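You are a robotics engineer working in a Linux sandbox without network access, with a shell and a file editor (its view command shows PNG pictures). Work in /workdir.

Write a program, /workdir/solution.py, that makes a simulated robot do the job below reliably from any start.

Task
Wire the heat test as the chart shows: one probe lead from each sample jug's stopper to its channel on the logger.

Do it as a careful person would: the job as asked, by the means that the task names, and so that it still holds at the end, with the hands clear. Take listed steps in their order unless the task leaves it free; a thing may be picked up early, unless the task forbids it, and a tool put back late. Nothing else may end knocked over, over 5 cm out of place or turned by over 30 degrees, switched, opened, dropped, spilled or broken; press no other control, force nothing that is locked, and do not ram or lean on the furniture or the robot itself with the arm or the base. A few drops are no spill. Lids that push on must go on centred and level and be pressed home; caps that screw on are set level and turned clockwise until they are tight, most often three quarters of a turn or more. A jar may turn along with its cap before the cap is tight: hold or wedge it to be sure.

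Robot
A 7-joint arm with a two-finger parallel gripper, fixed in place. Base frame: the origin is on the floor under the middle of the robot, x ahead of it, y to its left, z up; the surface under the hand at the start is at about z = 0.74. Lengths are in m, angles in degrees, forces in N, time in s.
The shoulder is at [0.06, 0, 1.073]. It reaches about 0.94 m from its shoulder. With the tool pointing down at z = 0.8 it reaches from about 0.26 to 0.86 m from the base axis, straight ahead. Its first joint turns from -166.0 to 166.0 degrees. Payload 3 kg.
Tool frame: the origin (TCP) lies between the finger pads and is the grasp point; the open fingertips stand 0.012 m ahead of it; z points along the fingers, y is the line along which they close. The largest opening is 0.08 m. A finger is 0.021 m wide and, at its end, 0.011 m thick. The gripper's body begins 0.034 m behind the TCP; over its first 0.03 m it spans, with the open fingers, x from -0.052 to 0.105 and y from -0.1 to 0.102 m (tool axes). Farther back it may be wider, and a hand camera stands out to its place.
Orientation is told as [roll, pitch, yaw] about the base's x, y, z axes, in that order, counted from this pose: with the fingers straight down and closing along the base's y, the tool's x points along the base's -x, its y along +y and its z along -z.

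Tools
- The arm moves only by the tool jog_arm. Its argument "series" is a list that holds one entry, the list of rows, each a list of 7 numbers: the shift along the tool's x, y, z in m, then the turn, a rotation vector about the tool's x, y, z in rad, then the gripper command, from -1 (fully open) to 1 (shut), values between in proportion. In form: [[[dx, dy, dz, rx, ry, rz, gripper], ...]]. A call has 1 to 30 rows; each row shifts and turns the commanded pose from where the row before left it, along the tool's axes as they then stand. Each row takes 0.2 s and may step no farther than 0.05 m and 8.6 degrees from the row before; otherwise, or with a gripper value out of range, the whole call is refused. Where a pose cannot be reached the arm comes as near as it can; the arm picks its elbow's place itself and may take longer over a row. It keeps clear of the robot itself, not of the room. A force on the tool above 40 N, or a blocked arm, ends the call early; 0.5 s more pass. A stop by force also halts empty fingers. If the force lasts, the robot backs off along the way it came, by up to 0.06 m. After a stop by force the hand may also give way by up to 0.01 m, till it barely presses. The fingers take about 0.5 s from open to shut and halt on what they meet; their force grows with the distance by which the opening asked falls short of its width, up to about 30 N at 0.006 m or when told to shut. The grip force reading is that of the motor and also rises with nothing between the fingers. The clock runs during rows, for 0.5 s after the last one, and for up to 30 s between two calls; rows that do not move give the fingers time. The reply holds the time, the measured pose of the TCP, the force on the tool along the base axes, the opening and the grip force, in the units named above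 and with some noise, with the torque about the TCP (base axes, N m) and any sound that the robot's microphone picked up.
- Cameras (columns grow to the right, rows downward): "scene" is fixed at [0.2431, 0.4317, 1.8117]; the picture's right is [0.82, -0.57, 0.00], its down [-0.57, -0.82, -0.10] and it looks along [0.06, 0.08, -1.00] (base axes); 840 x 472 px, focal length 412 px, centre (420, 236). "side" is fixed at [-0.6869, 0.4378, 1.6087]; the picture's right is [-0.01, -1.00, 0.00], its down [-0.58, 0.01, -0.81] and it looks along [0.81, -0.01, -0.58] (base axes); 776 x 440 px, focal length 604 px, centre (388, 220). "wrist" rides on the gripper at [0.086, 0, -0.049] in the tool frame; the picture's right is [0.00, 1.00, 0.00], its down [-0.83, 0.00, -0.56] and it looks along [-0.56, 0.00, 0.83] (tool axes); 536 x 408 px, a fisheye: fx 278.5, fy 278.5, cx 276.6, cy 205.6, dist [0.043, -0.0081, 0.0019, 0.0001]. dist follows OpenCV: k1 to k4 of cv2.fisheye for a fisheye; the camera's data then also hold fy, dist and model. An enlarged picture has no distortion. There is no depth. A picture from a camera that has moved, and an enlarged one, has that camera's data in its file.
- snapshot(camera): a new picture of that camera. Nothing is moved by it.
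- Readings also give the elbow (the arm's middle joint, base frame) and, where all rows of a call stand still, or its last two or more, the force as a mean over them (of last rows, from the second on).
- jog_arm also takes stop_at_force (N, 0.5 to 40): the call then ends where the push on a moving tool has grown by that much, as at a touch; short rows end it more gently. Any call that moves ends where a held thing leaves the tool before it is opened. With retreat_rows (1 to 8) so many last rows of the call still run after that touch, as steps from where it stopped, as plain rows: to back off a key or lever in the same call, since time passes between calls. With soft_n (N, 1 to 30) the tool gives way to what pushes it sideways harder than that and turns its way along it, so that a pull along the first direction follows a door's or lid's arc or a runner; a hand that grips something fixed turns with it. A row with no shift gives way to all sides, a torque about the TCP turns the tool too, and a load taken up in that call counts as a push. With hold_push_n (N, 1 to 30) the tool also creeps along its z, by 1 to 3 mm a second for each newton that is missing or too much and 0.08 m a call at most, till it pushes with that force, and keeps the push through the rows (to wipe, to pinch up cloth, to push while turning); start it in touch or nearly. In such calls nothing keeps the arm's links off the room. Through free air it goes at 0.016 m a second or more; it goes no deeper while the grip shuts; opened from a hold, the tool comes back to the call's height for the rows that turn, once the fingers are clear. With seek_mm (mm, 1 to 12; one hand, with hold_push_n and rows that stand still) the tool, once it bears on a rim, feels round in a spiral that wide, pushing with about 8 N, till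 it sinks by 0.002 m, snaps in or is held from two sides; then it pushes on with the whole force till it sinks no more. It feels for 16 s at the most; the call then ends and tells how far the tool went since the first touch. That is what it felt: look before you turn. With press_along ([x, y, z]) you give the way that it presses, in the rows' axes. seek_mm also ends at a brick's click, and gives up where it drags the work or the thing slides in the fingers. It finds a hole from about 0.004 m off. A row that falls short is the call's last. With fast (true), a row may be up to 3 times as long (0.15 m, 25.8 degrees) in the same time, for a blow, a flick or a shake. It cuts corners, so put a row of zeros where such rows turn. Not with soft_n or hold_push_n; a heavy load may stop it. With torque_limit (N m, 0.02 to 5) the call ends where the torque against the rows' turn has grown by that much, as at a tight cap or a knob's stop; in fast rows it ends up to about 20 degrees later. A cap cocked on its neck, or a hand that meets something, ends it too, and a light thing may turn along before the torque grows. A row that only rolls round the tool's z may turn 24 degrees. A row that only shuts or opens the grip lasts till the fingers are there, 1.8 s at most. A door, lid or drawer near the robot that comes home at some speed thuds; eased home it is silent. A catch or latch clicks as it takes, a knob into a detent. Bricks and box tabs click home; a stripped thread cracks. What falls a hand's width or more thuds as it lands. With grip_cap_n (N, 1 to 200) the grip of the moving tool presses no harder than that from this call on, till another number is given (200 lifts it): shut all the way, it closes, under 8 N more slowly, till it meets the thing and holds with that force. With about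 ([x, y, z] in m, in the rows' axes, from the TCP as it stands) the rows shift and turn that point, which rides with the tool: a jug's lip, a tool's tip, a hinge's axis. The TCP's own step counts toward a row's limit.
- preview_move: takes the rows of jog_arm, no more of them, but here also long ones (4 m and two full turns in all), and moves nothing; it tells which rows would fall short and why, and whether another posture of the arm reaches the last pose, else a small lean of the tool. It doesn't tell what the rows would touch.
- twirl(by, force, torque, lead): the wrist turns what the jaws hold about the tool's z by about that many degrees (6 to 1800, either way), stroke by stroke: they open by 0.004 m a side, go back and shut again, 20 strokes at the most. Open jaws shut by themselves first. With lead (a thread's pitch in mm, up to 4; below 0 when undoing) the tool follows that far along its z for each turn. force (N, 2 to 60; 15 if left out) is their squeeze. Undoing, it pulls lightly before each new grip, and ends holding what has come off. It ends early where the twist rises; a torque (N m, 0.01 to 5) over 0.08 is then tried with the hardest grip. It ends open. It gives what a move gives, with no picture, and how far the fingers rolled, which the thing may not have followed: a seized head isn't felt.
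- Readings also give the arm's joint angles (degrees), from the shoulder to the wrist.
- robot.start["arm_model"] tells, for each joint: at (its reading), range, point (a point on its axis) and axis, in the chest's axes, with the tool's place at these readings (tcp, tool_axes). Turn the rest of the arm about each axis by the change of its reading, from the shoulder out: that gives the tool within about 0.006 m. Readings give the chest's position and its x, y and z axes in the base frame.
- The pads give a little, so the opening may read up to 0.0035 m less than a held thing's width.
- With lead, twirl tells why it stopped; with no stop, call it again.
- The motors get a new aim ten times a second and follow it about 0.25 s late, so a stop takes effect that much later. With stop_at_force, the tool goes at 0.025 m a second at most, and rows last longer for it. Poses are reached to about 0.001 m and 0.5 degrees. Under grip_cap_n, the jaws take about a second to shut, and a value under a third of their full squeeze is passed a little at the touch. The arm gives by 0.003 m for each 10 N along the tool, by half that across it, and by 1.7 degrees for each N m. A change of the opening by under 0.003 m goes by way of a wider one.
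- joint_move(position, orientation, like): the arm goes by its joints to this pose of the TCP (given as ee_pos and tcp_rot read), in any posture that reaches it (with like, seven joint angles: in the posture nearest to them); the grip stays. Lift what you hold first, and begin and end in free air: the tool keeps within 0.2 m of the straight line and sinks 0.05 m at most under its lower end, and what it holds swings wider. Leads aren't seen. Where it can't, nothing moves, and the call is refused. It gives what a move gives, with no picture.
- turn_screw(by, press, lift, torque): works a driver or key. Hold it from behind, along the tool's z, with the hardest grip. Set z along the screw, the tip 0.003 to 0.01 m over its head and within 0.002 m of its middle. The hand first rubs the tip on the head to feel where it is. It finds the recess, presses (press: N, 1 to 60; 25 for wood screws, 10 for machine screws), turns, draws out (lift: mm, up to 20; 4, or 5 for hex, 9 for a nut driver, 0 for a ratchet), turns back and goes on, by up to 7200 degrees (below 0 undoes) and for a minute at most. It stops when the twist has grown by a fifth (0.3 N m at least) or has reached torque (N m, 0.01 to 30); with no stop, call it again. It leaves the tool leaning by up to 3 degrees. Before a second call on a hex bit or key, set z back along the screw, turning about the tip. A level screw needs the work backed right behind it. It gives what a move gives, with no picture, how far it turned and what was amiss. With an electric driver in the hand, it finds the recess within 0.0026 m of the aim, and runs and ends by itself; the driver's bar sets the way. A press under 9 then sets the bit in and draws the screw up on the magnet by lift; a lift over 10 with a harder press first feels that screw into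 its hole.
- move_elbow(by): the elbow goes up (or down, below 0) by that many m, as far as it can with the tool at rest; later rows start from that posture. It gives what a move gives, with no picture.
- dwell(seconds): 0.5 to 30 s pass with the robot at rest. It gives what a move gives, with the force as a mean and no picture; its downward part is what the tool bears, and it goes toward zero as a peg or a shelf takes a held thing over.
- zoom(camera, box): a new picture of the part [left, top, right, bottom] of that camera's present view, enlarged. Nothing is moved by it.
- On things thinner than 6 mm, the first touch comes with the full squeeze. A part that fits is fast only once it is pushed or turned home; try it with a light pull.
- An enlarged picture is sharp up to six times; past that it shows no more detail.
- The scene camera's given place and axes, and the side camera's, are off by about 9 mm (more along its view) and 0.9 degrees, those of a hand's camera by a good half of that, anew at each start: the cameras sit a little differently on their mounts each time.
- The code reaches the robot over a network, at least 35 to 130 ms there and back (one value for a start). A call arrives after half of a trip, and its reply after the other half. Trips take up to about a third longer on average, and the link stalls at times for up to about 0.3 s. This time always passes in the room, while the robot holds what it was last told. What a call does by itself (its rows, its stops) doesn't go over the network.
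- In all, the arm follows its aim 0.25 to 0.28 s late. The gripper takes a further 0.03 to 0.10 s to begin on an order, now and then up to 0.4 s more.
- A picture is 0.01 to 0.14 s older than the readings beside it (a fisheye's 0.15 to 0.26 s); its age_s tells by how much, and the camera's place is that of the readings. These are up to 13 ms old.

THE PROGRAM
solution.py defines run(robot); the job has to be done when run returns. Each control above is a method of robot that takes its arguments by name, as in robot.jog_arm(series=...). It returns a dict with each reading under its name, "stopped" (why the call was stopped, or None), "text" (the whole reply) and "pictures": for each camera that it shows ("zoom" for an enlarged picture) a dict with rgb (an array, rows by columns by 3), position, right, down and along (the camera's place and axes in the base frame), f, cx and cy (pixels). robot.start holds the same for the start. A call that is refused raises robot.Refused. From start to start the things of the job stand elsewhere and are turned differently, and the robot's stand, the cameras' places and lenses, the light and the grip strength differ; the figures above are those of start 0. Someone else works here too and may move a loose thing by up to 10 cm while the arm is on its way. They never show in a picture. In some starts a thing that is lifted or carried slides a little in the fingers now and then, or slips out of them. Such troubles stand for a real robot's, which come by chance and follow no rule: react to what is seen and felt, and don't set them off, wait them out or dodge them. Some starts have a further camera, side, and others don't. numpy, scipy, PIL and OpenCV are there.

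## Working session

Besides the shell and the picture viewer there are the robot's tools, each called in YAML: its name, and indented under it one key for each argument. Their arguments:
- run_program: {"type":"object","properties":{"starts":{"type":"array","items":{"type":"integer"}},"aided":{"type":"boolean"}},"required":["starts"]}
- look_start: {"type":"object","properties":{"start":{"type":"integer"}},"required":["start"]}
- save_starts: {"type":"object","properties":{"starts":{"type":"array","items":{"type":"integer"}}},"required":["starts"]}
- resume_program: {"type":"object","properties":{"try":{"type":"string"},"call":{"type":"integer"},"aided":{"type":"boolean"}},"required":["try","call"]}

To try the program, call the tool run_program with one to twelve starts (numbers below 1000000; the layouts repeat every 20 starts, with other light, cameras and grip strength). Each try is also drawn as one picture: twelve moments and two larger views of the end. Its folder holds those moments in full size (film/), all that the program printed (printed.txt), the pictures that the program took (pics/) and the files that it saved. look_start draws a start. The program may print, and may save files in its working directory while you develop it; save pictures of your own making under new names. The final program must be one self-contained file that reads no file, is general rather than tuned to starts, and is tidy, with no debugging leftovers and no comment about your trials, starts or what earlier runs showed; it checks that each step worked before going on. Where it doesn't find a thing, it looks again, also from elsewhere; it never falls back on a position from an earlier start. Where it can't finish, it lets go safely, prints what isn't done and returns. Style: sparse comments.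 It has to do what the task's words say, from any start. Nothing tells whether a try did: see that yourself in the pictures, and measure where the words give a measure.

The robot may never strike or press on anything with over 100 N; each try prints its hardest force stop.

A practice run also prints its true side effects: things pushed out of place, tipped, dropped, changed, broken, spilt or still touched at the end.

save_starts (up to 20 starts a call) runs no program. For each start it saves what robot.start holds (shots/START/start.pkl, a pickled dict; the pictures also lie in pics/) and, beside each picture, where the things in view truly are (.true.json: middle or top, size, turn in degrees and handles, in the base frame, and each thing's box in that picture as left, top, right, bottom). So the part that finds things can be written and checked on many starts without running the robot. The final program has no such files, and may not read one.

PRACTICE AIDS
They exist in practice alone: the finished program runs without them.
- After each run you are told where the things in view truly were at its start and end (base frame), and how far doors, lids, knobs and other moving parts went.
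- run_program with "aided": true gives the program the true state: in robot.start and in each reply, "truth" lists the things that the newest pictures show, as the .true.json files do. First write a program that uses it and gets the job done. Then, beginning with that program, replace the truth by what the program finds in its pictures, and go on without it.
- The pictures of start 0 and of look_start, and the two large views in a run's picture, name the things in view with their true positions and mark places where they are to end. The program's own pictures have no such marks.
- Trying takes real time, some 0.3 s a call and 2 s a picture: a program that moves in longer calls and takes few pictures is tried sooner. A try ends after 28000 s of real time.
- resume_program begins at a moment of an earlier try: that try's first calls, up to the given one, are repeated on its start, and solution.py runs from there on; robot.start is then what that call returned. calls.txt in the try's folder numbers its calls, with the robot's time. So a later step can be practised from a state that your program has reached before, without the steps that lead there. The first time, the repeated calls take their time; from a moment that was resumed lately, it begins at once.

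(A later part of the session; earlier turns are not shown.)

View /workdir/v/sc0.png

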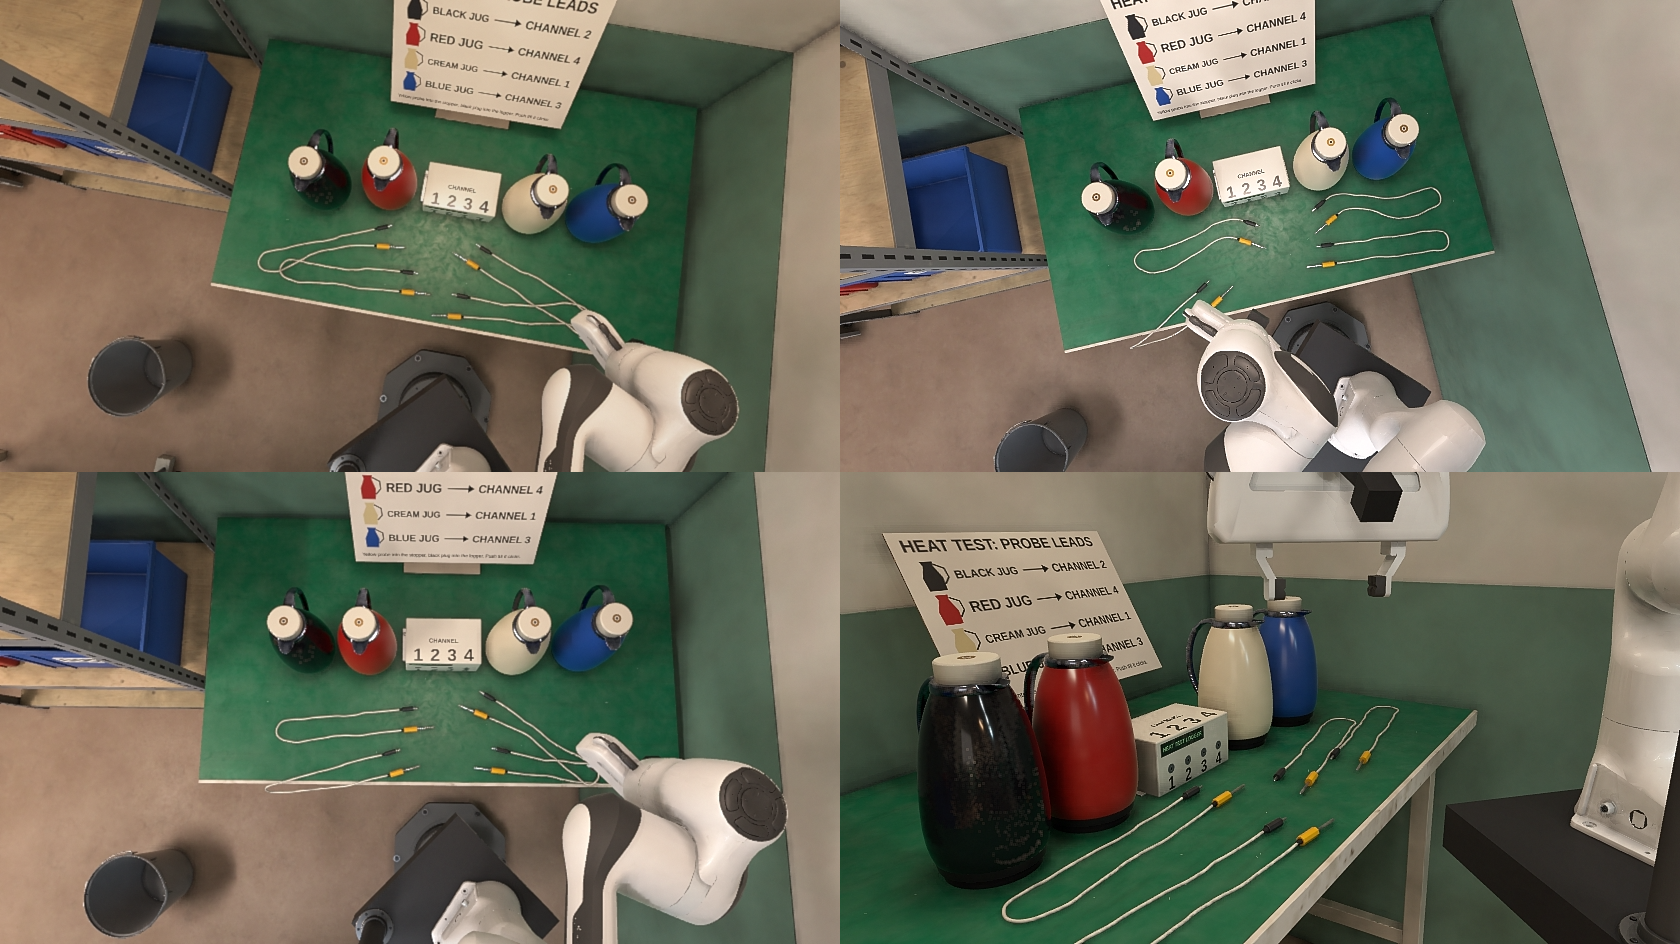

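View /workdir/v/sc1.png

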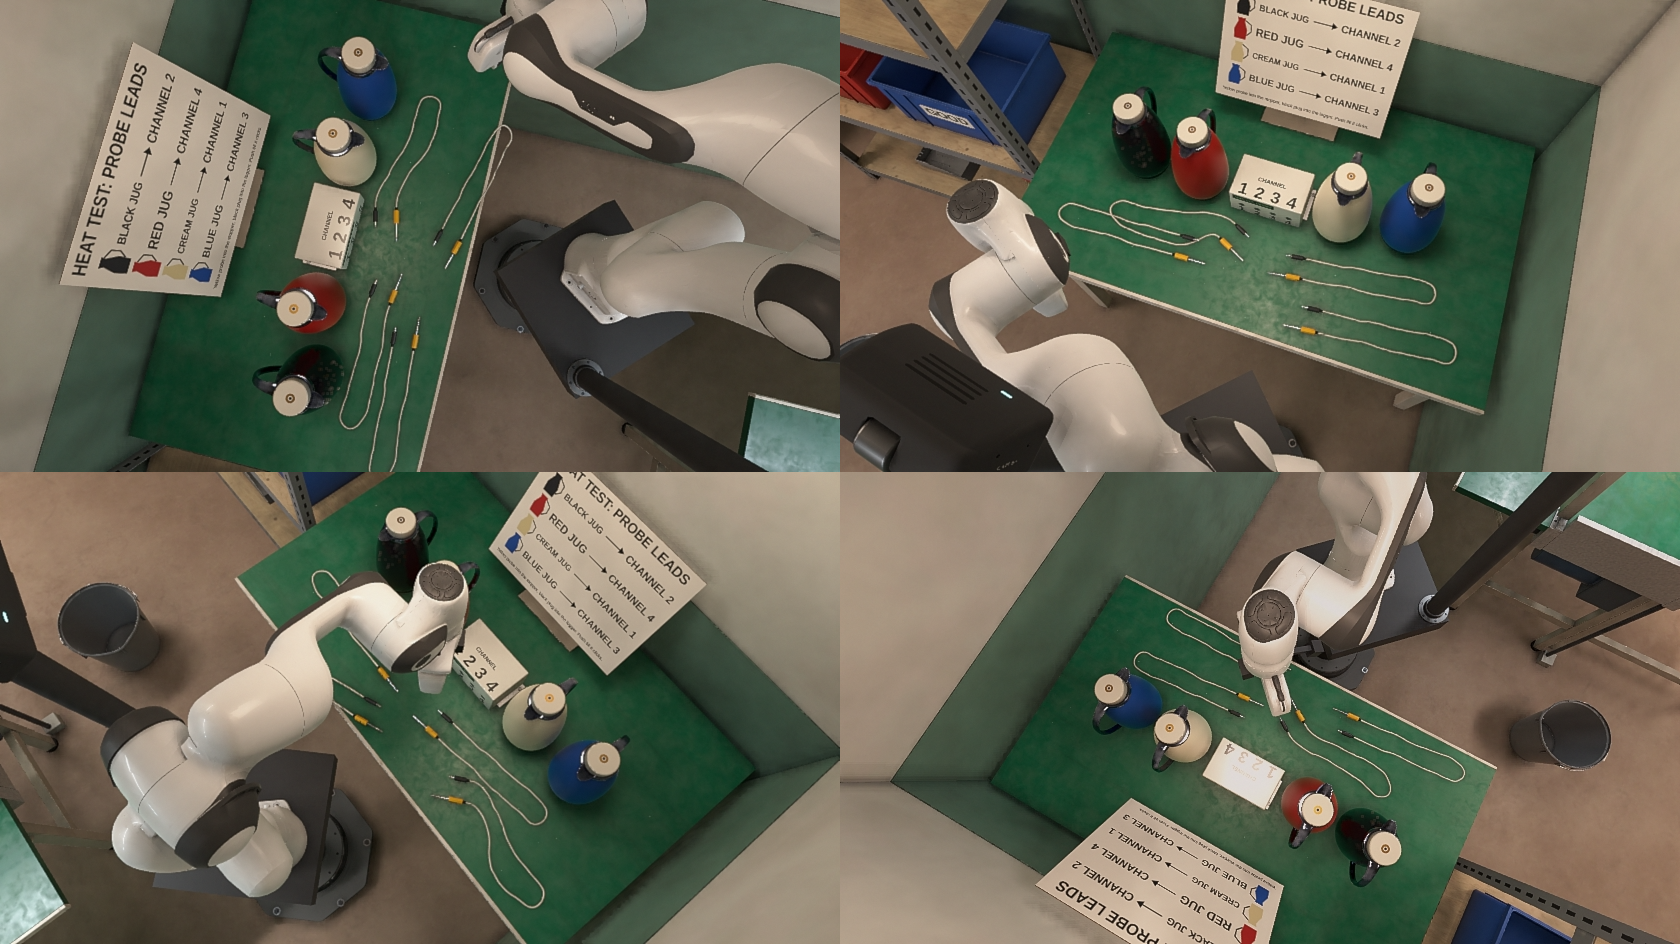

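View /workdir/v/sc2.png

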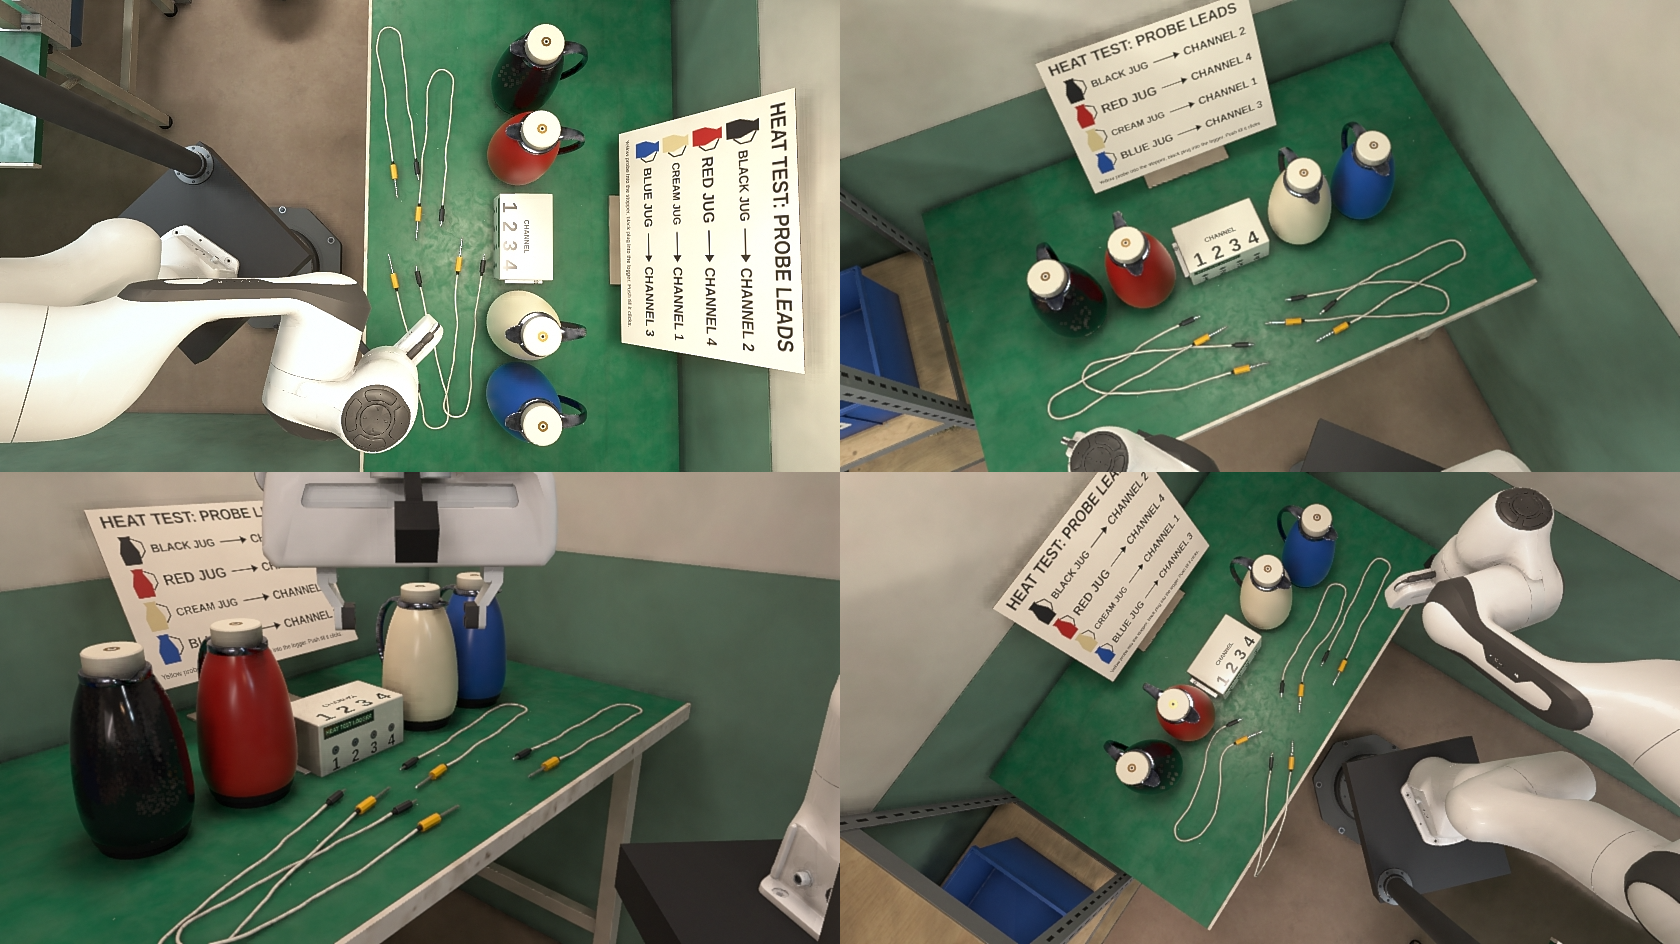

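View /workdir/v/sc3.png

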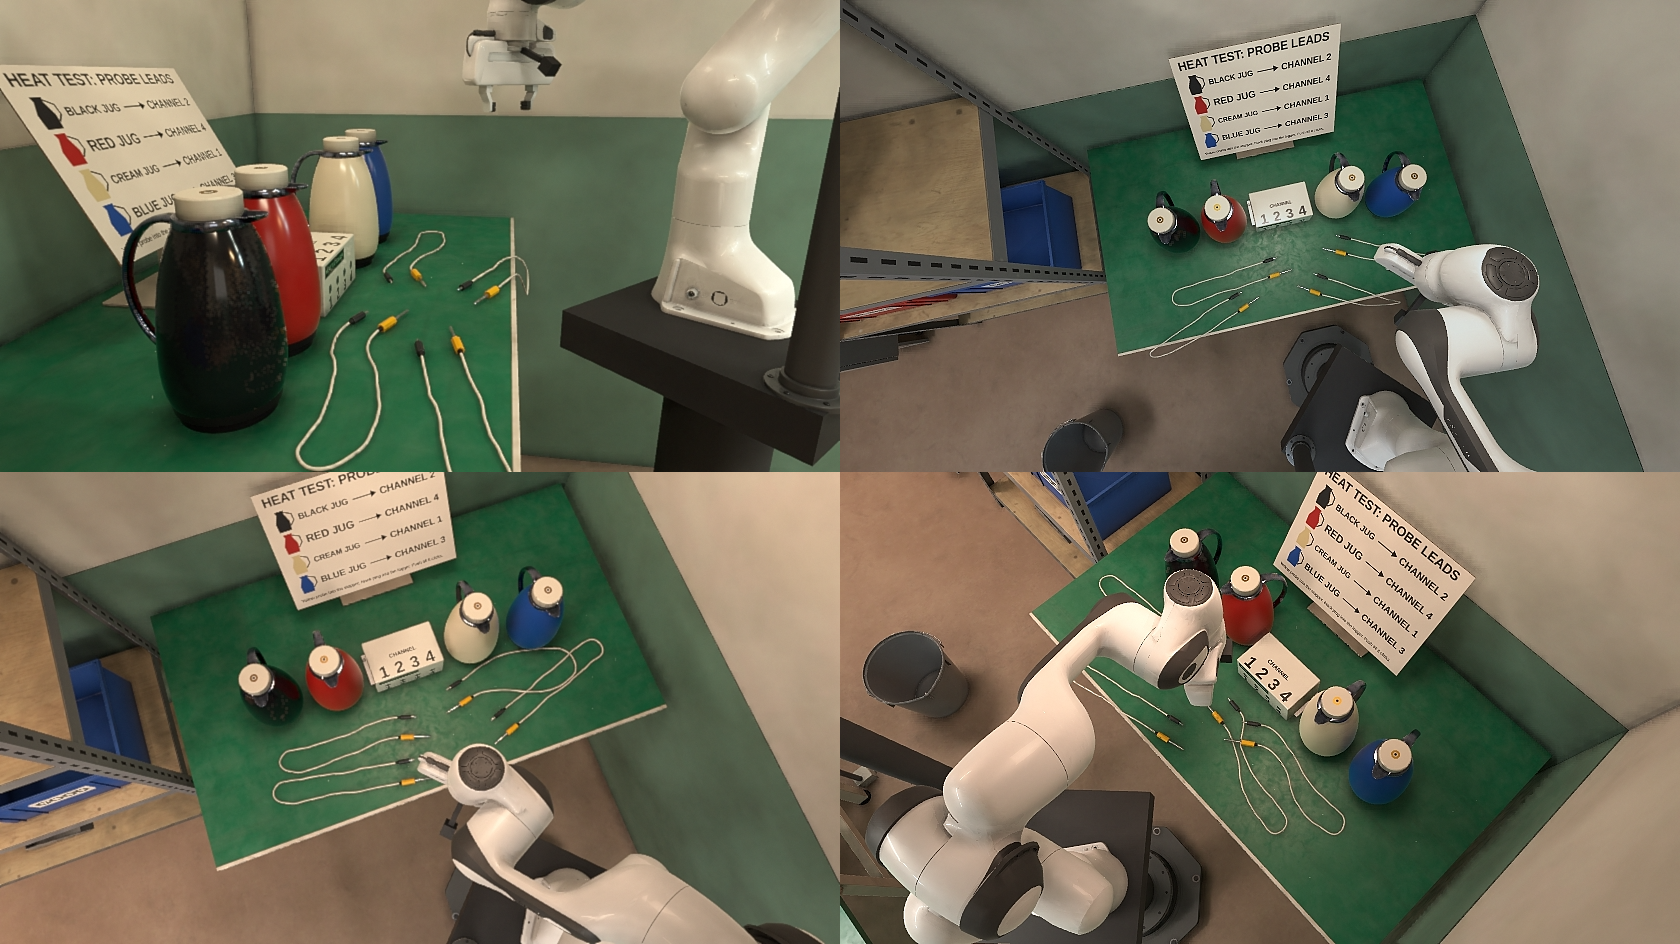

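View /workdir/v/sc4.png

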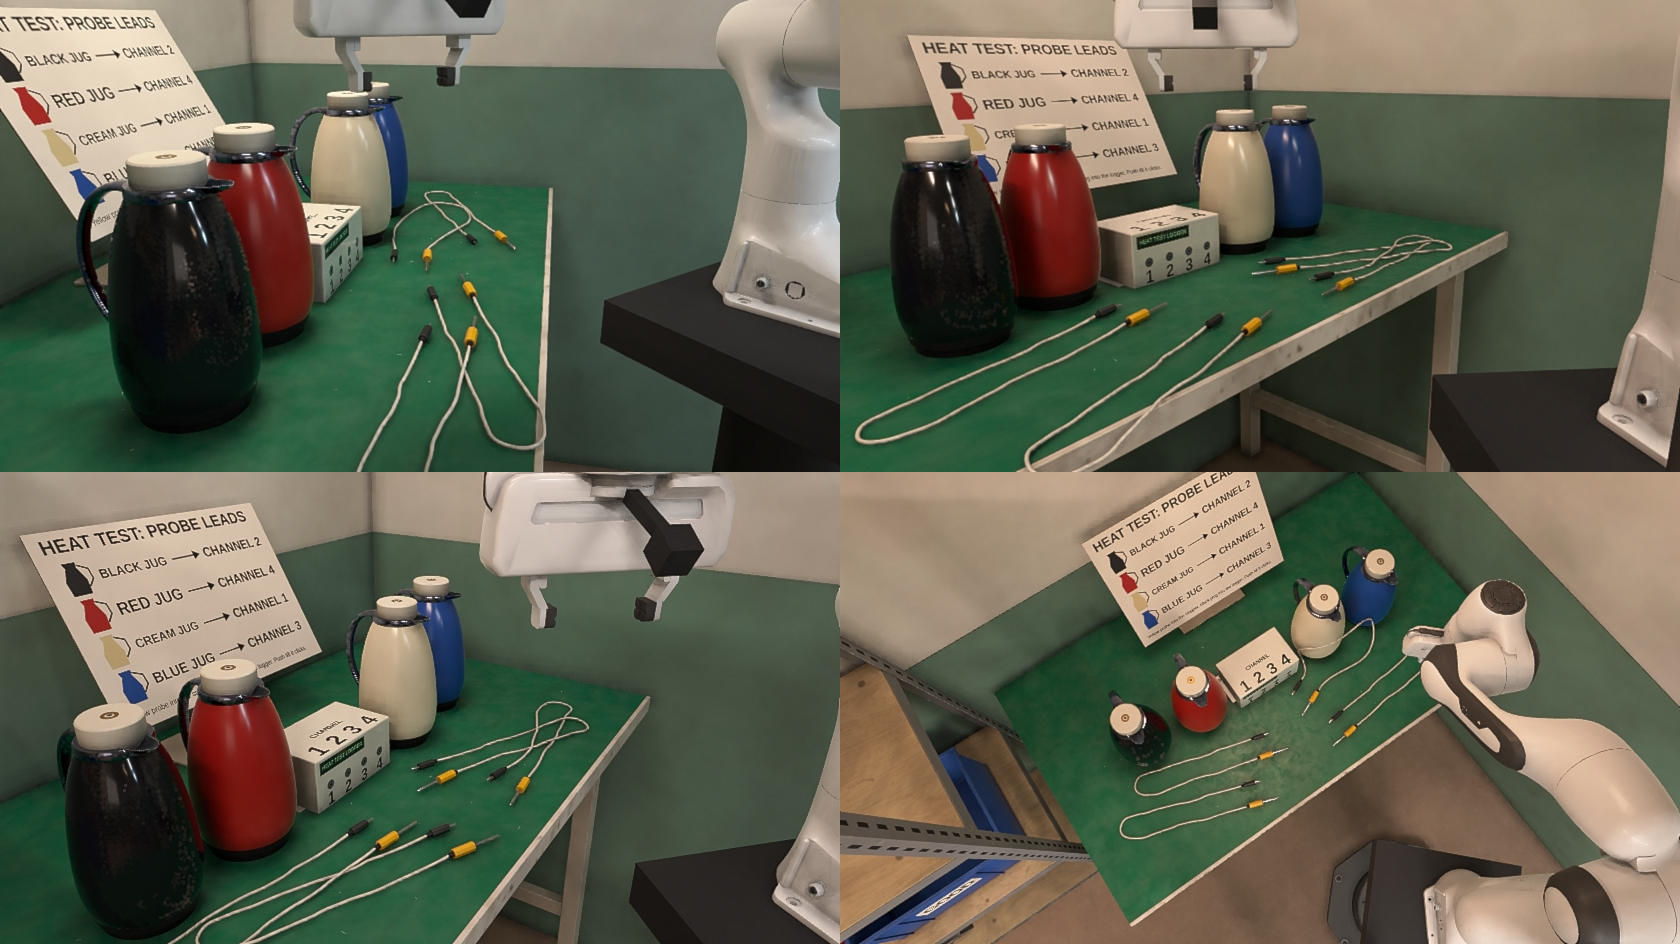

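```bash
cd /workdir; python3 -c "
import json,pickle,glob
for s in range(20):
    d=pickle.load(open(f'shots/{s}/start.pkl','rb'))
    print('==',s,d['ee_pos'],d['tcp_rot'],d['joint angles'],d['chest position'],list(d['pictures']))
    seen={}
    for f in glob.glob(f'shots/{s}/pics/*.true.json'):
        for t in json.load(open(f))['things']:
            seen[(t['name'],tuple(t['centre']))]=t
    for k,t in sorted(seen.items()):
        if t['name']!='probe lead': print('  ',t['name'][:5],t['centre'],t.get('yaw'),t.get('tilt'),end=';')
    print()
"; python3 -c "
import cv2,scipy,numpy,PIL;print(cv2.__version__,scipy.__version__,numpy.__version__,PIL.__version__)"; python3 -c "import matplotlib" ; python3 -c "import mujoco"; python3 -c "import skimage"; python3 -c "import torch"; which gcc
```

```text
== 0 [0.4377, 0.1427, 1.0475] [0.0, 0.0, 0.0] [18.3, -23.6, 2.3, 146.8, 1.1, 56.8, 19.8] [-0.0001, -0.0, 1.0731] ['scene', 'wrist', 'side']
   jack  [0.239, 0.486, 0.746] 49.0 90;   jack  [0.251, 0.622, 0.746] 76.0 90;   jack  [0.313, 0.36, 0.746] 44.0 90;   jack  [0.433, 0.424, 0.746] -157.0 90;   sampl [0.594, 0.459, 0.862] -135.0 0;   sampl [0.711, 0.349, 0.862] -129.0 0;   tempe [0.221, 0.435, 0.746] 49.0 90;   tempe [0.236, 0.57, 0.746] 51.0 90;   tempe [0.255, 0.34, 0.746] 52.0 90;   tempe [0.378, 0.426, 0.746] -157.0 90;
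== 1 [0.0911, 0.3864, 1.1095] [0.0, 0.0, 0.0] [74.4, -30.4, 9.7, 142.6, 5.3, 67.6, 80.7] [0.0, -0.0001, 1.073] ['scene', 'wrist', 'side']
   jack  [0.075, 0.534, 0.746] -104.0 90;   jack  [0.29, 0.514, 0.746] 146.0 90;   jack  [0.346, 0.312, 0.746] -148.0 90;   jack  [0.43, 0.384, 0.746] -126.0 90;   sampl [0.287, 0.712, 0.862] -139.0 0;   tempe [0.079, 0.476, 0.746] -105.0 90;   tempe [0.244, 0.484, 0.746] -170.0 90;   tempe [0.295, 0.292, 0.746] -143.0 90;   tempe [0.397, 0.34, 0.746] -115.0 90;
== 2 [0.3902, 0.1277, 1.1049] [0.0, 0.0, 0.0] [24.4, -36.5, -2.8, 148.0, -1.8, 68.5, 22.8] [0.0001, -0.0001, 1.0731] ['scene', 'wrist', 'side']
   jack  [0.153, 0.442, 0.746] -118.0 90;   jack  [0.261, 0.489, 0.746] 82.0 90;   jack  [0.352, 0.254, 0.746] 33.0 90;   jack  [0.426, 0.373, 0.746] 18.0 90;   sampl [0.559, 0.429, 0.862] -133.0 0;   sampl [0.684, 0.319, 0.862] -134.0 0;   tempe [0.144, 0.387, 0.746] -118.0 90;   tempe [0.242, 0.437, 0.746] -130.0 90;   tempe [0.299, 0.238, 0.746] -145.0 90;   tempe [0.373, 0.37, 0.746] 24.0 90;
== 3 [-0.0404, 0.4698, 1.0677] [0.0, 0.0, 0.0] [55.1, -15.9, 44.5, 131.5, 12.7, 60.6, 92.2] [-0.0, 0.0, 1.073] ['scene', 'wrist', 'side']
   jack  [0.156, 0.464, 0.746] 68.0 90;   jack  [0.287, 0.553, 0.746] 76.0 90;   jack  [0.318, 0.414, 0.746] -131.0 90;   jack  [0.384, 0.298, 0.746] -133.0 90;   sampl [0.165, 0.816, 0.862] -135.0 0;   sampl [0.271, 0.71, 0.862] -135.0 0;   tempe [0.125, 0.419, 0.746] -144.0 90;   tempe [0.263, 0.503, 0.746] -136.0 90;   tempe [0.275, 0.381, 0.746] -126.0 90;   tempe [0.34, 0.266, 0.746] -127.0 90;
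== 4 [0.5069, 0.0322, 1.096] [0.0, 0.0, 0.0] [3.9, -18.3, 0.2, 134.5, 0.1, 63.8, 4.0] [0.0, 0.0, 1.073] ['scene', 'wrist', 'side']
   jack  [0.16, 0.515, 0.746] 79.0 90;   jack  [0.287, 0.497, 0.746] 116.0 90;   jack  [0.311, 0.298, 0.746] 30.0 90;   jack  [0.433, 0.404, 0.746] -141.0 90;   sampl [0.595, 0.399, 0.862] -129.0 0;   sampl [0.712, 0.271, 0.862] -137.0 0;   tempe [0.138, 0.464, 0.746] -133.0 90;   tempe [0.256, 0.452, 0.746] -144.0 90;   tempe [0.257, 0.287, 0.746] 30.0 90;   tempe [0.392, 0.368, 0.746] -127.0 90;
== 5 [-0.0977, 0.4753, 1.1012] [0.0, 0.0, 0.0] [63.2, -12.8, 42.5, 124.5, 9.5, 65.3, 101.0] [0.0001, 0.0002, 1.073] ['scene', 'wrist', 'side']
   jack  [0.163, 0.568, 0.746] 63.0 90;   jack  [0.287, 0.529, 0.746] 118.0 90;   jack  [0.348, 0.279, 0.746] -137.0 90;   jack  [0.373, 0.409, 0.746] -135.0 90;   tempe [0.14, 0.519, 0.746] -135.0 90;   tempe [0.243, 0.496, 0.746] -167.0 90;   tempe [0.301, 0.25, 0.746] -131.0 90;   tempe [0.328, 0.378, 0.746] -130.0 90;
== 6 [0.3772, 0.3845, 1.0489] [0.0, 0.0, 0.0] [49.6, -6.9, 0.8, 130.1, 0.1, 56.9, 50.4] [0.0001, 0.0, 1.073] ['scene', 'wrist', 'side']
   jack  [0.236, 0.355, 0.746] -112.0 90;   jack  [0.292, 0.467, 0.746] 75.0 90;   jack  [0.418, 0.338, 0.746] -134.0 90;   jack  [0.466, 0.191, 0.746] -117.0 90;   sampl [0.282, 0.726, 0.862] -137.0 0;   sampl [0.393, 0.605, 0.862] -138.0 0;   sampl [0.632, 0.349, 0.862] -135.0 0;   sampl [0.746, 0.236, 0.862] -136.0 0;   tempe [0.232, 0.3, 0.746] -113.0 90;   tempe [0.267, 0.418, 0.746] -138.0 90;   tempe [0.373, 0.307, 0.746] -128.0 90;   tempe [0.444, 0.14, 0.746] -103.0 90;
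== 7 [0.3876, 0.2917, 1.051] [0.0, 0.0, 0.0] [41.7, -17.4, 0.0, 140.6, 0.0, 56.8, 41.7] [-0.0002, -0.0, 1.073] ['scene', 'wrist', 'side']
   jack  [0.201, 0.445, 0.746] 80.0 90;   jack  [0.358, 0.371, 0.746] 152.0 90;   jack  [0.371, 0.221, 0.746] -143.0 90;   jack  [0.476, 0.306, 0.746] -138.0 90;   sampl [0.377, 0.604, 0.862] -135.0 0;   sampl [0.632, 0.349, 0.862] -135.0 0;   sampl [0.74, 0.225, 0.862] -138.0 0;   tempe [0.18, 0.394, 0.746] -132.0 90;   tempe [0.31, 0.344, 0.746] -172.0 90;   tempe [0.322, 0.197, 0.746] -138.0 90;   tempe [0.428, 0.278, 0.746] -133.0 90;
== 8 [0.4281, 0.2344, 1.02] [0.0, 0.0, 0.0] [31.8, -15.4, 0.7, 143.6, 0.2, 51.8, 32.3] [0.0, 0.0002, 1.0729] ['scene', 'wrist', 'side']
   jack  [0.194, 0.523, 0.746] 84.0 90;   jack  [0.308, 0.488, 0.746] 72.0 90;   jack  [0.366, 0.358, 0.746] 60.0 90;   jack  [0.449, 0.478, 0.746] -142.0 90;   sampl [0.597, 0.455, 0.862] -135.0 0;   sampl [0.703, 0.349, 0.862] -135.0 0;   tempe [0.176, 0.471, 0.746] -128.0 90;   tempe [0.28, 0.441, 0.746] -141.0 90;   tempe [0.322, 0.323, 0.746] 60.0 90;   tempe [0.399, 0.456, 0.746] 38.0 90;
== 9 [-0.0497, 0.4516, 1.0452] [0.0, 0.0, 0.0] [51.1, -19.6, 50.1, 136.0, 17.7, 58.1, 90.0] [-0.0001, 0.0001, 1.0729] ['scene', 'wrist', 'side']
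   jack  [0.243, 0.416, 0.746] 25.0 90;   jack  [0.249, 0.542, 0.746] -134.0 90;   jack  [0.379, 0.348, 0.746] -151.0 90;   jack  [0.385, 0.278, 0.746] -113.0 89;   sampl [0.195, 0.781, 0.862] -135.0 0;   sampl [0.307, 0.675, 0.862] -135.0 0;   tempe [0.205, 0.384, 0.746] 37.0 90;   tempe [0.235, 0.489, 0.746] -131.0 90;   tempe [0.32, 0.352, 0.746] -180.0 90;   tempe [0.337, 0.25, 0.746] -120.0 89;
== 10 [-0.0456, 0.4831, 1.0826] [0.0, 0.0, 0.0] [44.6, -16.8, 54.1, 127.3, 15.1, 63.5, 90.6] [0.0001, -0.0001, 1.0729] ['scene', 'wrist', 'side']
   jack  [0.26, 0.48, 0.746] 45.0 90;   jack  [0.292, 0.574, 0.746] 88.0 90;   jack  [0.391, 0.469, 0.746] -133.0 90;   jack  [0.416, 0.288, 0.746] -143.0 90;   tempe [0.229, 0.436, 0.746] 45.0 90;   tempe [0.28, 0.522, 0.746] 57.0 90;   tempe [0.346, 0.437, 0.746] -128.0 90;   tempe [0.367, 0.264, 0.746] -138.0 90;
== 11 [0.4572, 0.049, 1.0566] [0.0, 0.0, 0.0] [7.0, -24.9, 0.1, 146.5, 0.0, 58.4, 7.0] [0.0, 0.0002, 1.073] ['scene', 'wrist', 'side']
   jack  [0.209, 0.409, 0.746] -107.0 90;   jack  [0.331, 0.484, 0.746] 130.0 90;   jack  [0.393, 0.34, 0.746] -132.0 90;   jack  [0.451, 0.206, 0.746] -140.0 90;   sampl [0.632, 0.349, 0.862] -135.0 0;   sampl [0.728, 0.215, 0.862] -141.0 0;   tempe [0.211, 0.354, 0.746] -107.0 90;   tempe [0.284, 0.456, 0.746] -172.0 90;   tempe [0.36, 0.296, 0.746] -113.0 90;   tempe [0.405, 0.177, 0.746] -134.0 90;
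== 12 [0.3911, 0.1263, 1.0472] [0.0, 0.0, 0.0] [20.0, -33.4, 0.9, 154.5, 0.6, 58.9, 20.4] [0.0001, -0.0002, 1.073] ['scene', 'wrist', 'side']
   jack  [0.187, 0.479, 0.746] 93.0 90;   jack  [0.321, 0.494, 0.746] 128.0 90;   jack  [0.327, 0.278, 0.746] 19.0 90;   jack  [0.439, 0.363, 0.746] -132.0 90;   sampl [0.597, 0.385, 0.862] -135.0 0;   sampl [0.713, 0.273, 0.862] -136.0 0;   tempe [0.176, 0.425, 0.746] -121.0 90;   tempe [0.271, 0.278, 0.746] 20.0 90;   tempe [0.281, 0.457, 0.746] -160.0 90;   tempe [0.405, 0.32, 0.746] -117.0 90;
== 13 [0.3676, 0.2667, 1.1068] [0.0, 0.0, 0.0] [41.9, -26.2, -0.9, 140.0, -0.4, 66.3, 41.3] [0.0001, 0.0002, 1.0732] ['scene', 'wrist', 'side']
   jack  [0.115, 0.583, 0.746] -118.0 90;   jack  [0.27, 0.551, 0.746] 95.0 90;   jack  [0.313, 0.385, 0.746] 12.0 90;   jack  [0.461, 0.387, 0.746] -168.0 90;   sampl [0.561, 0.491, 0.862] -135.0 0;   sampl [0.652, 0.354, 0.862] -138.0 0;   tempe [0.114, 0.532, 0.746] -112.0 90;   tempe [0.25, 0.499, 0.746] -133.0 90;   tempe [0.255, 0.392, 0.746] 12.0 90;   tempe [0.407, 0.386, 0.746] -163.0 90;
== 14 [0.1654, 0.3375, 1.0343] [0.0, 0.0, 0.0] [72.4, -32.5, 0.2, 155.9, 0.2, 56.6, 72.5] [-0.0001, -0.0001, 1.073] ['scene', 'wrist', 'side']
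   jack  [0.193, 0.495, 0.746] 66.0 90;   jack  [0.297, 0.539, 0.746] 155.0 90;   jack  [0.404, 0.331, 0.746] 162.0 90;   jack  [0.426, 0.465, 0.746] -140.0 90;   tempe [0.16, 0.45, 0.746] -146.0 90;   tempe [0.259, 0.499, 0.746] -155.0 90;   tempe [0.366, 0.291, 0.746] -117.0 90;   tempe [0.384, 0.43, 0.746] -126.0 90;
== 15 [0.3202, 0.3993, 1.0946] [0.0, 0.0, 0.0] [62.1, -13.3, -4.9, 129.8, -1.3, 63.4, 57.9] [0.0001, 0.0001, 1.073] ['scene', 'wrist', 'side']
   jack  [0.211, 0.396, 0.746] -120.0 90;   jack  [0.259, 0.609, 0.746] 83.0 90;   jack  [0.354, 0.441, 0.746] 156.0 90;   jack  [0.4, 0.393, 0.746] -126.0 90;   sampl [0.251, 0.769, 0.862] -135.0 0;   sampl [0.399, 0.666, 0.862] -157.0 0;   sampl [0.597, 0.385, 0.862] -135.0 0;   tempe [0.2, 0.342, 0.746] -120.0 90;   tempe [0.241, 0.557, 0.746] -130.0 90;   tempe [0.303, 0.42, 0.746] -144.0 90;   tempe [0.375, 0.344, 0.746] -103.0 90;
== 16 [0.1493, 0.5348, 1.0492] [0.0, 0.0, 0.0] [80.2, 0.3, 0.3, 121.4, 0.0, 58.2, 80.5] [0.0001, -0.0, 1.0729] ['scene', 'wrist', 'side']
   jack  [0.209, 0.472, 0.746] 60.0 90;   jack  [0.302, 0.399, 0.746] -160.0 90;   jack  [0.447, 0.218, 0.746] -112.0 90;   jack  [0.453, 0.367, 0.746] -140.0 90;   sampl [0.236, 0.749, 0.862] -137.0 0;   sampl [0.354, 0.639, 0.862] -137.0 0;   tempe [0.182, 0.423, 0.746] -122.0 88;   tempe [0.296, 0.345, 0.746] -121.0 90;   tempe [0.409, 0.334, 0.746] -129.0 90;   tempe [0.413, 0.174, 0.746] -112.0 90;
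== 17 [0.3034, 0.4457, 1.0447] [0.0, 0.0, 0.0] [59.4, -5.1, 1.9, 128.6, 0.2, 56.5, 61.2] [0.0001, 0.0, 1.073] ['scene', 'wrist', 'side']
   jack  [0.324, 0.446, 0.746] -120.0 90;   jack  [0.371, 0.589, 0.746] 86.0 90;   jack  [0.488, 0.284, 0.746] 32.0 90;   jack  [0.576, 0.353, 0.746] 20.0 90;   sampl [0.317, 0.765, 0.862] -135.0 0;   sampl [0.458, 0.688, 0.862] -137.0 0;   sampl [0.703, 0.42, 0.862] -135.0 0;   tempe [0.314, 0.392, 0.746] -120.0 90;   tempe [0.356, 0.536, 0.746] -126.0 90;   tempe [0.435, 0.268, 0.747] 49.0 90;   tempe [0.522, 0.351, 0.746] 21.0 90;
== 18 [0.0514, 0.3734, 1.1147] [0.0, 0.0, 0.0] [69.5, -34.9, 18.7, 143.8, 11.3, 70.0, 81.2] [0.0001, 0.0, 1.0731] ['scene', 'wrist', 'side']
   jack  [0.28, 0.442, 0.746] 21.0 90;   jack  [0.312, 0.548, 0.746] -144.0 90;   jack  [0.406, 0.319, 0.746] 36.0 90;   jack  [0.459, 0.423, 0.746] 23.0 90;   tempe [0.236, 0.408, 0.746] 20.0 90;   tempe [0.282, 0.503, 0.746] 30.0 89;   tempe [0.351, 0.302, 0.746] 53.0 90;   tempe [0.405, 0.415, 0.746] 31.0 90;
== 19 [0.5199, 0.1748, 1.0468] [0.0, 0.0, 0.0] [20.6, -7.9, 0.2, 131.4, 0.0, 56.4, 20.8] [0.0001, 0.0001, 1.0733] ['scene', 'wrist', 'side']
   jack  [0.243, 0.542, 0.746] 56.0 90;   jack  [0.366, 0.541, 0.746] 60.0 90;   jack  [0.451, 0.357, 0.746] -137.0 90;   jack  [0.511, 0.469, 0.746] -113.0 90;   sampl [0.667, 0.455, 0.862] -135.0 0;   sampl [0.779, 0.342, 0.862] -130.0 0;   tempe [0.204, 0.503, 0.746] -156.0 90;   tempe [0.329, 0.5, 0.746] -153.0 90;   tempe [0.405, 0.328, 0.746] -131.0 90;   tempe [0.475, 0.428, 0.746] -113.0 90;
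4.12.0 1.16.1 2.3.5 12.3.0Traceback (most recent call last):
  File "<string>", line 1, in <module>
    import matplotlib
ModuleNotFoundError: No module named 'matplotlib'
Traceback (most recent call last):
  File "<string>", line 1, in <module>
    import skimage
ModuleNotFoundError: No module named 'skimage'
Traceback (most recent call last):
  File "<string>", line 1, in <module>
    import torch
ModuleNotFoundError: No module named 'torch'
which: no gcc in (/usr/local/sbin:/usr/local/bin:/usr/sbin:/usr/bin:/sbin:/bin)
```

```bash
cd /workdir; cat > solution.py <<'EOF'
import numpy as np, pickle, os, time
from scipy.spatial.transform import Rotation as Rot
R0=np.diag([-1.,1,-1])
def pose(r):
    return np.array(r['ee_pos']), Rot.from_euler('xyz',r['tcp_rot'],degrees=True).as_matrix()@R0
def rpy(a,b,c): return Rot.from_euler('xyz',[a,b,c],degrees=True).as_matrix()@R0
def run(robot):
    print(os.getcwd(), os.listdir('.'))
    last=[robot.start]
    def go(p,R,g=-1):
        p0,Ra=pose(last[0]); p=np.array(p)
        rv=Rot.from_matrix(Ra.T@R).as_rotvec()
        n=int(max(np.linalg.norm(p-p0)/.04,np.linalg.norm(rv)/.14))+1
        rows=[];Rc=Ra
        for i in range(n):
            rows.append(list(Rc.T@(p-p0)/n)+list(rv/n)+[g]); Rc=Rc@Rot.from_rotvec(rv/n).as_matrix()
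        rows+= [[0]*6+[g]]
        t=time.time()
        r=robot.jog_arm(series=[[list(map(float,x)) for x in rows]]); last[0]=r
        print(time.time()-t, r['text'], list(r['pictures']), {k:v for k,v in r.items() if k not in('text','pictures')})
    out=[]
    def snap(c):
        t=time.time(); r=robot.snapshot(camera=c); print(time.time()-t, r['text']); out.append(r)
    def zoom(c,b):
        t=time.time(); r=robot.zoom(camera=c,box=b); print(time.time()-t, r['text'], {k:(v if k!='rgb' else v.shape) for k,v in r['pictures']['zoom'].items()}); out.append(r)
    zoom('scene',[400,130,620,280])
    zoom('side',[250,170,450,320])
    zoom('side',[470,30,630,160])
    go([.38,.42,1.08],rpy(0,0,45))
    snap('wrist')
    zoom('wrist',[140,60,420,300])
    go([.36,.44,.86],rpy(0,0,45))
    snap('wrist')
    zoom('wrist',[140,60,420,300])
    zoom('wrist',[230,130,330,230])
    zoom('wrist',[0,0,536,408])
    snap('side')
    go([.36,.44,1.08],rpy(0,0,45))
    go([.55,.41,1.08],rpy(0,0,45))
    snap('wrist')
    zoom('wrist',[200,130,350,280])
    pickle.dump(out,open('out.pkl','wb'))
EOF
```

```text
(no output)
```

run_program:
  starts: [0]
  aided: true

```text
start 0: the program ran to its end; ended at 9 s after 16 calls; force stops 0; side effects: none; picture: runs/002_start0/film.png
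truly, at the start (base frame, m): probe lead middle [0.082, 0.586, 0.743]; temperature probe middle [0.221, 0.435, 0.746], turned 49.0 degrees; jack plug middle [0.239, 0.486, 0.746], turned 49.0 degrees; probe lead middle [0.07, 0.678, 0.743]; temperature probe middle [0.236, 0.57, 0.746], turned 51.0 degrees; jack plug middle [0.251, 0.622, 0.746], turned 76.0 degrees; probe lead middle [0.432, 0.225, 0.743]; temperature probe middle [0.255, 0.34, 0.746], turned 52.0 degrees; jack plug middle [0.313, 0.36, 0.746], turned 44.0 degrees; probe lead middle [0.481, 0.247, 0.743]; temperature probe middle [0.378, 0.426, 0.746], turned -157.0 degrees; jack plug middle [0.433, 0.424, 0.746], turned -157.0 degrees; sample jug middle [0.711, 0.349, 0.862], turned -129.0 degrees; sample jug middle [0.594, 0.459, 0.862], turned -135.0 degrees
truly, at the end (base frame, m): probe lead middle [0.082, 0.586, 0.743]; temperature probe middle [0.221, 0.435, 0.746], turned 49.0 degrees; jack plug middle [0.239, 0.486, 0.746], turned 49.0 degrees; probe lead middle [0.07, 0.678, 0.743]; temperature probe middle [0.236, 0.57, 0.746], turned 51.0 degrees; jack plug middle [0.251, 0.622, 0.746], turned 76.0 degrees; probe lead middle [0.432, 0.225, 0.743]; temperature probe middle [0.255, 0.34, 0.746], turned 52.0 degrees; jack plug middle [0.313, 0.36, 0.746], turned 44.0 degrees; probe lead middle [0.481, 0.247, 0.743]; temperature probe middle [0.378, 0.426, 0.746], turned -157.0 degrees; jack plug middle [0.433, 0.424, 0.746], turned -157.0 degrees; sample jug middle [0.594, 0.459, 0.862], turned -135.0 degrees; sample jug middle [0.711, 0.349, 0.862], turned -129.0 degrees; sample jug middle [0.342, 0.71, 0.862], turned -135.0 degrees
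.013, 0.013, 0.085], 'yaw': 49.0, 'tilt': 90, 'foot_top_z': [0.739, 0.754]}, {'name': 'jack plug', 'centre': [0.239, 0.486, 0.746], 'size': [0.012, 0.012, 0.05], 'yaw': 49.0, 'tilt': 90, 'foot_top_z': [0.739, 0.753]}, {'name': 'probe lead', 'centre': [0.07, 0.678, 0.743], 'corners': [[0.205, 0.595, 0.746], [0.23, 0.631, 0.746], [-0.057, 0.743, 0.742], [-0.069, 0.711, 0.742]], 'top_z': 0.746}, {'name': 'temperature probe', 'centre': [0.236, 0.57, 0.746], 'size': [0.013, 0.013, 0.085], 'yaw': 51.0, 'tilt': 90, 'foot_top_z': [0.739, 0.754]}, {'name': 'jack plug', 'centre': [0.251, 0.622, 0.746], 'size': [0.012, 0.012, 0.05], 'yaw': 76.0, 'tilt': 90, 'foot_top_z': [0.74, 0.752]}, {'name': 'probe lead', 'centre': [0.432, 0.225, 0.743], 'corners': [[0.53, 0.122, 0.743], [0.555, 0.15, 0.746], [0.329, 0.344, 0.746], [0.286, 0.315, 0.746]], 'top_z': 0.746}, {'name': 'temperature probe', 'centre': [0.255, 0.34, 0.746], 'size': [0.013, 0.013, 0.085], 'yaw': 52.0, 'tilt': 90, 'foot_top_z': [0.739, 0.754]}, {'name': 'jack plug', 'centre': [0.313, 0.36, 0.746], 'size': [0.012, 0.012, 0.05], 'yaw': 44.0, 'tilt': 90, 'foot_top_z': [0.739, 0.753]}, {'name': 'probe lead', 'centre': [0.481, 0.247, 0.743], 'corners': [[0.549, 0.12, 0.742], [0.442, 0.403, 0.746], [0.394, 0.389, 0.746], [0.512, 0.107, 0.745]], 'top_z': 0.746}, {'name': 'temperature probe', 'centre': [0.378, 0.426, 0.746], 'size': [0.013, 0.013, 0.085], 'yaw': -157.0, 'tilt': 90, 'foot_top_z': [0.739, 0.754]}, {'name': 'jack plug', 'centre': [0.433, 0.424, 0.746], 'size': [0.012, 0.012, 0.05], 'yaw': -157.0, 'tilt': 90, 'foot_top_z': [0.739, 0.753]}, {'name': 'sample jug', 'centre': [0.594, 0.459, 0.862], 'size': [0.172, 0.135, 0.244], 'yaw': -135.0, 'tilt': 0, 'foot_top_z': [0.74, 0.984], 'handles': [[0.652, 0.516, 0.884]]},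 {'name': 'sample jug', 'centre': [0.711, 0.349, 0.862], 'size': [0.172, 0.135, 0.244], 'yaw': -129.0, 'tilt': 0, 'foot_top_z': [0.74, 0.984], 'handles': [[0.762, 0.412, 0.884]]}, {'name': 'sample jug', 'centre': [0.342, 0.71, 0.862], 'size': [0.172, 0.135, 0.244], 'yaw': -135.0, 'tilt': 0, 'foot_top_z': [0.74, 0.984], 'handles': [[0.4, 0.767, 0.884]]}]}
1.7655141353607178 taken
1.4190547466278076 3.42 times; it has an f, cx and cy of its own {'position': array([0.4895, 0.35  , 1.1278]), 'right': array([-0.7069,  0.7073, -0.0036]), 'down': array([0.5823, 0.585 , 0.5646]), 'along': array([ 0.4014,  0.3971, -0.8253]), 'f': 951.8, 'cx': 273.8, 'cy': 269.9, 'age_s': 0.207, 'rgb': (536, 536, 3)}
```

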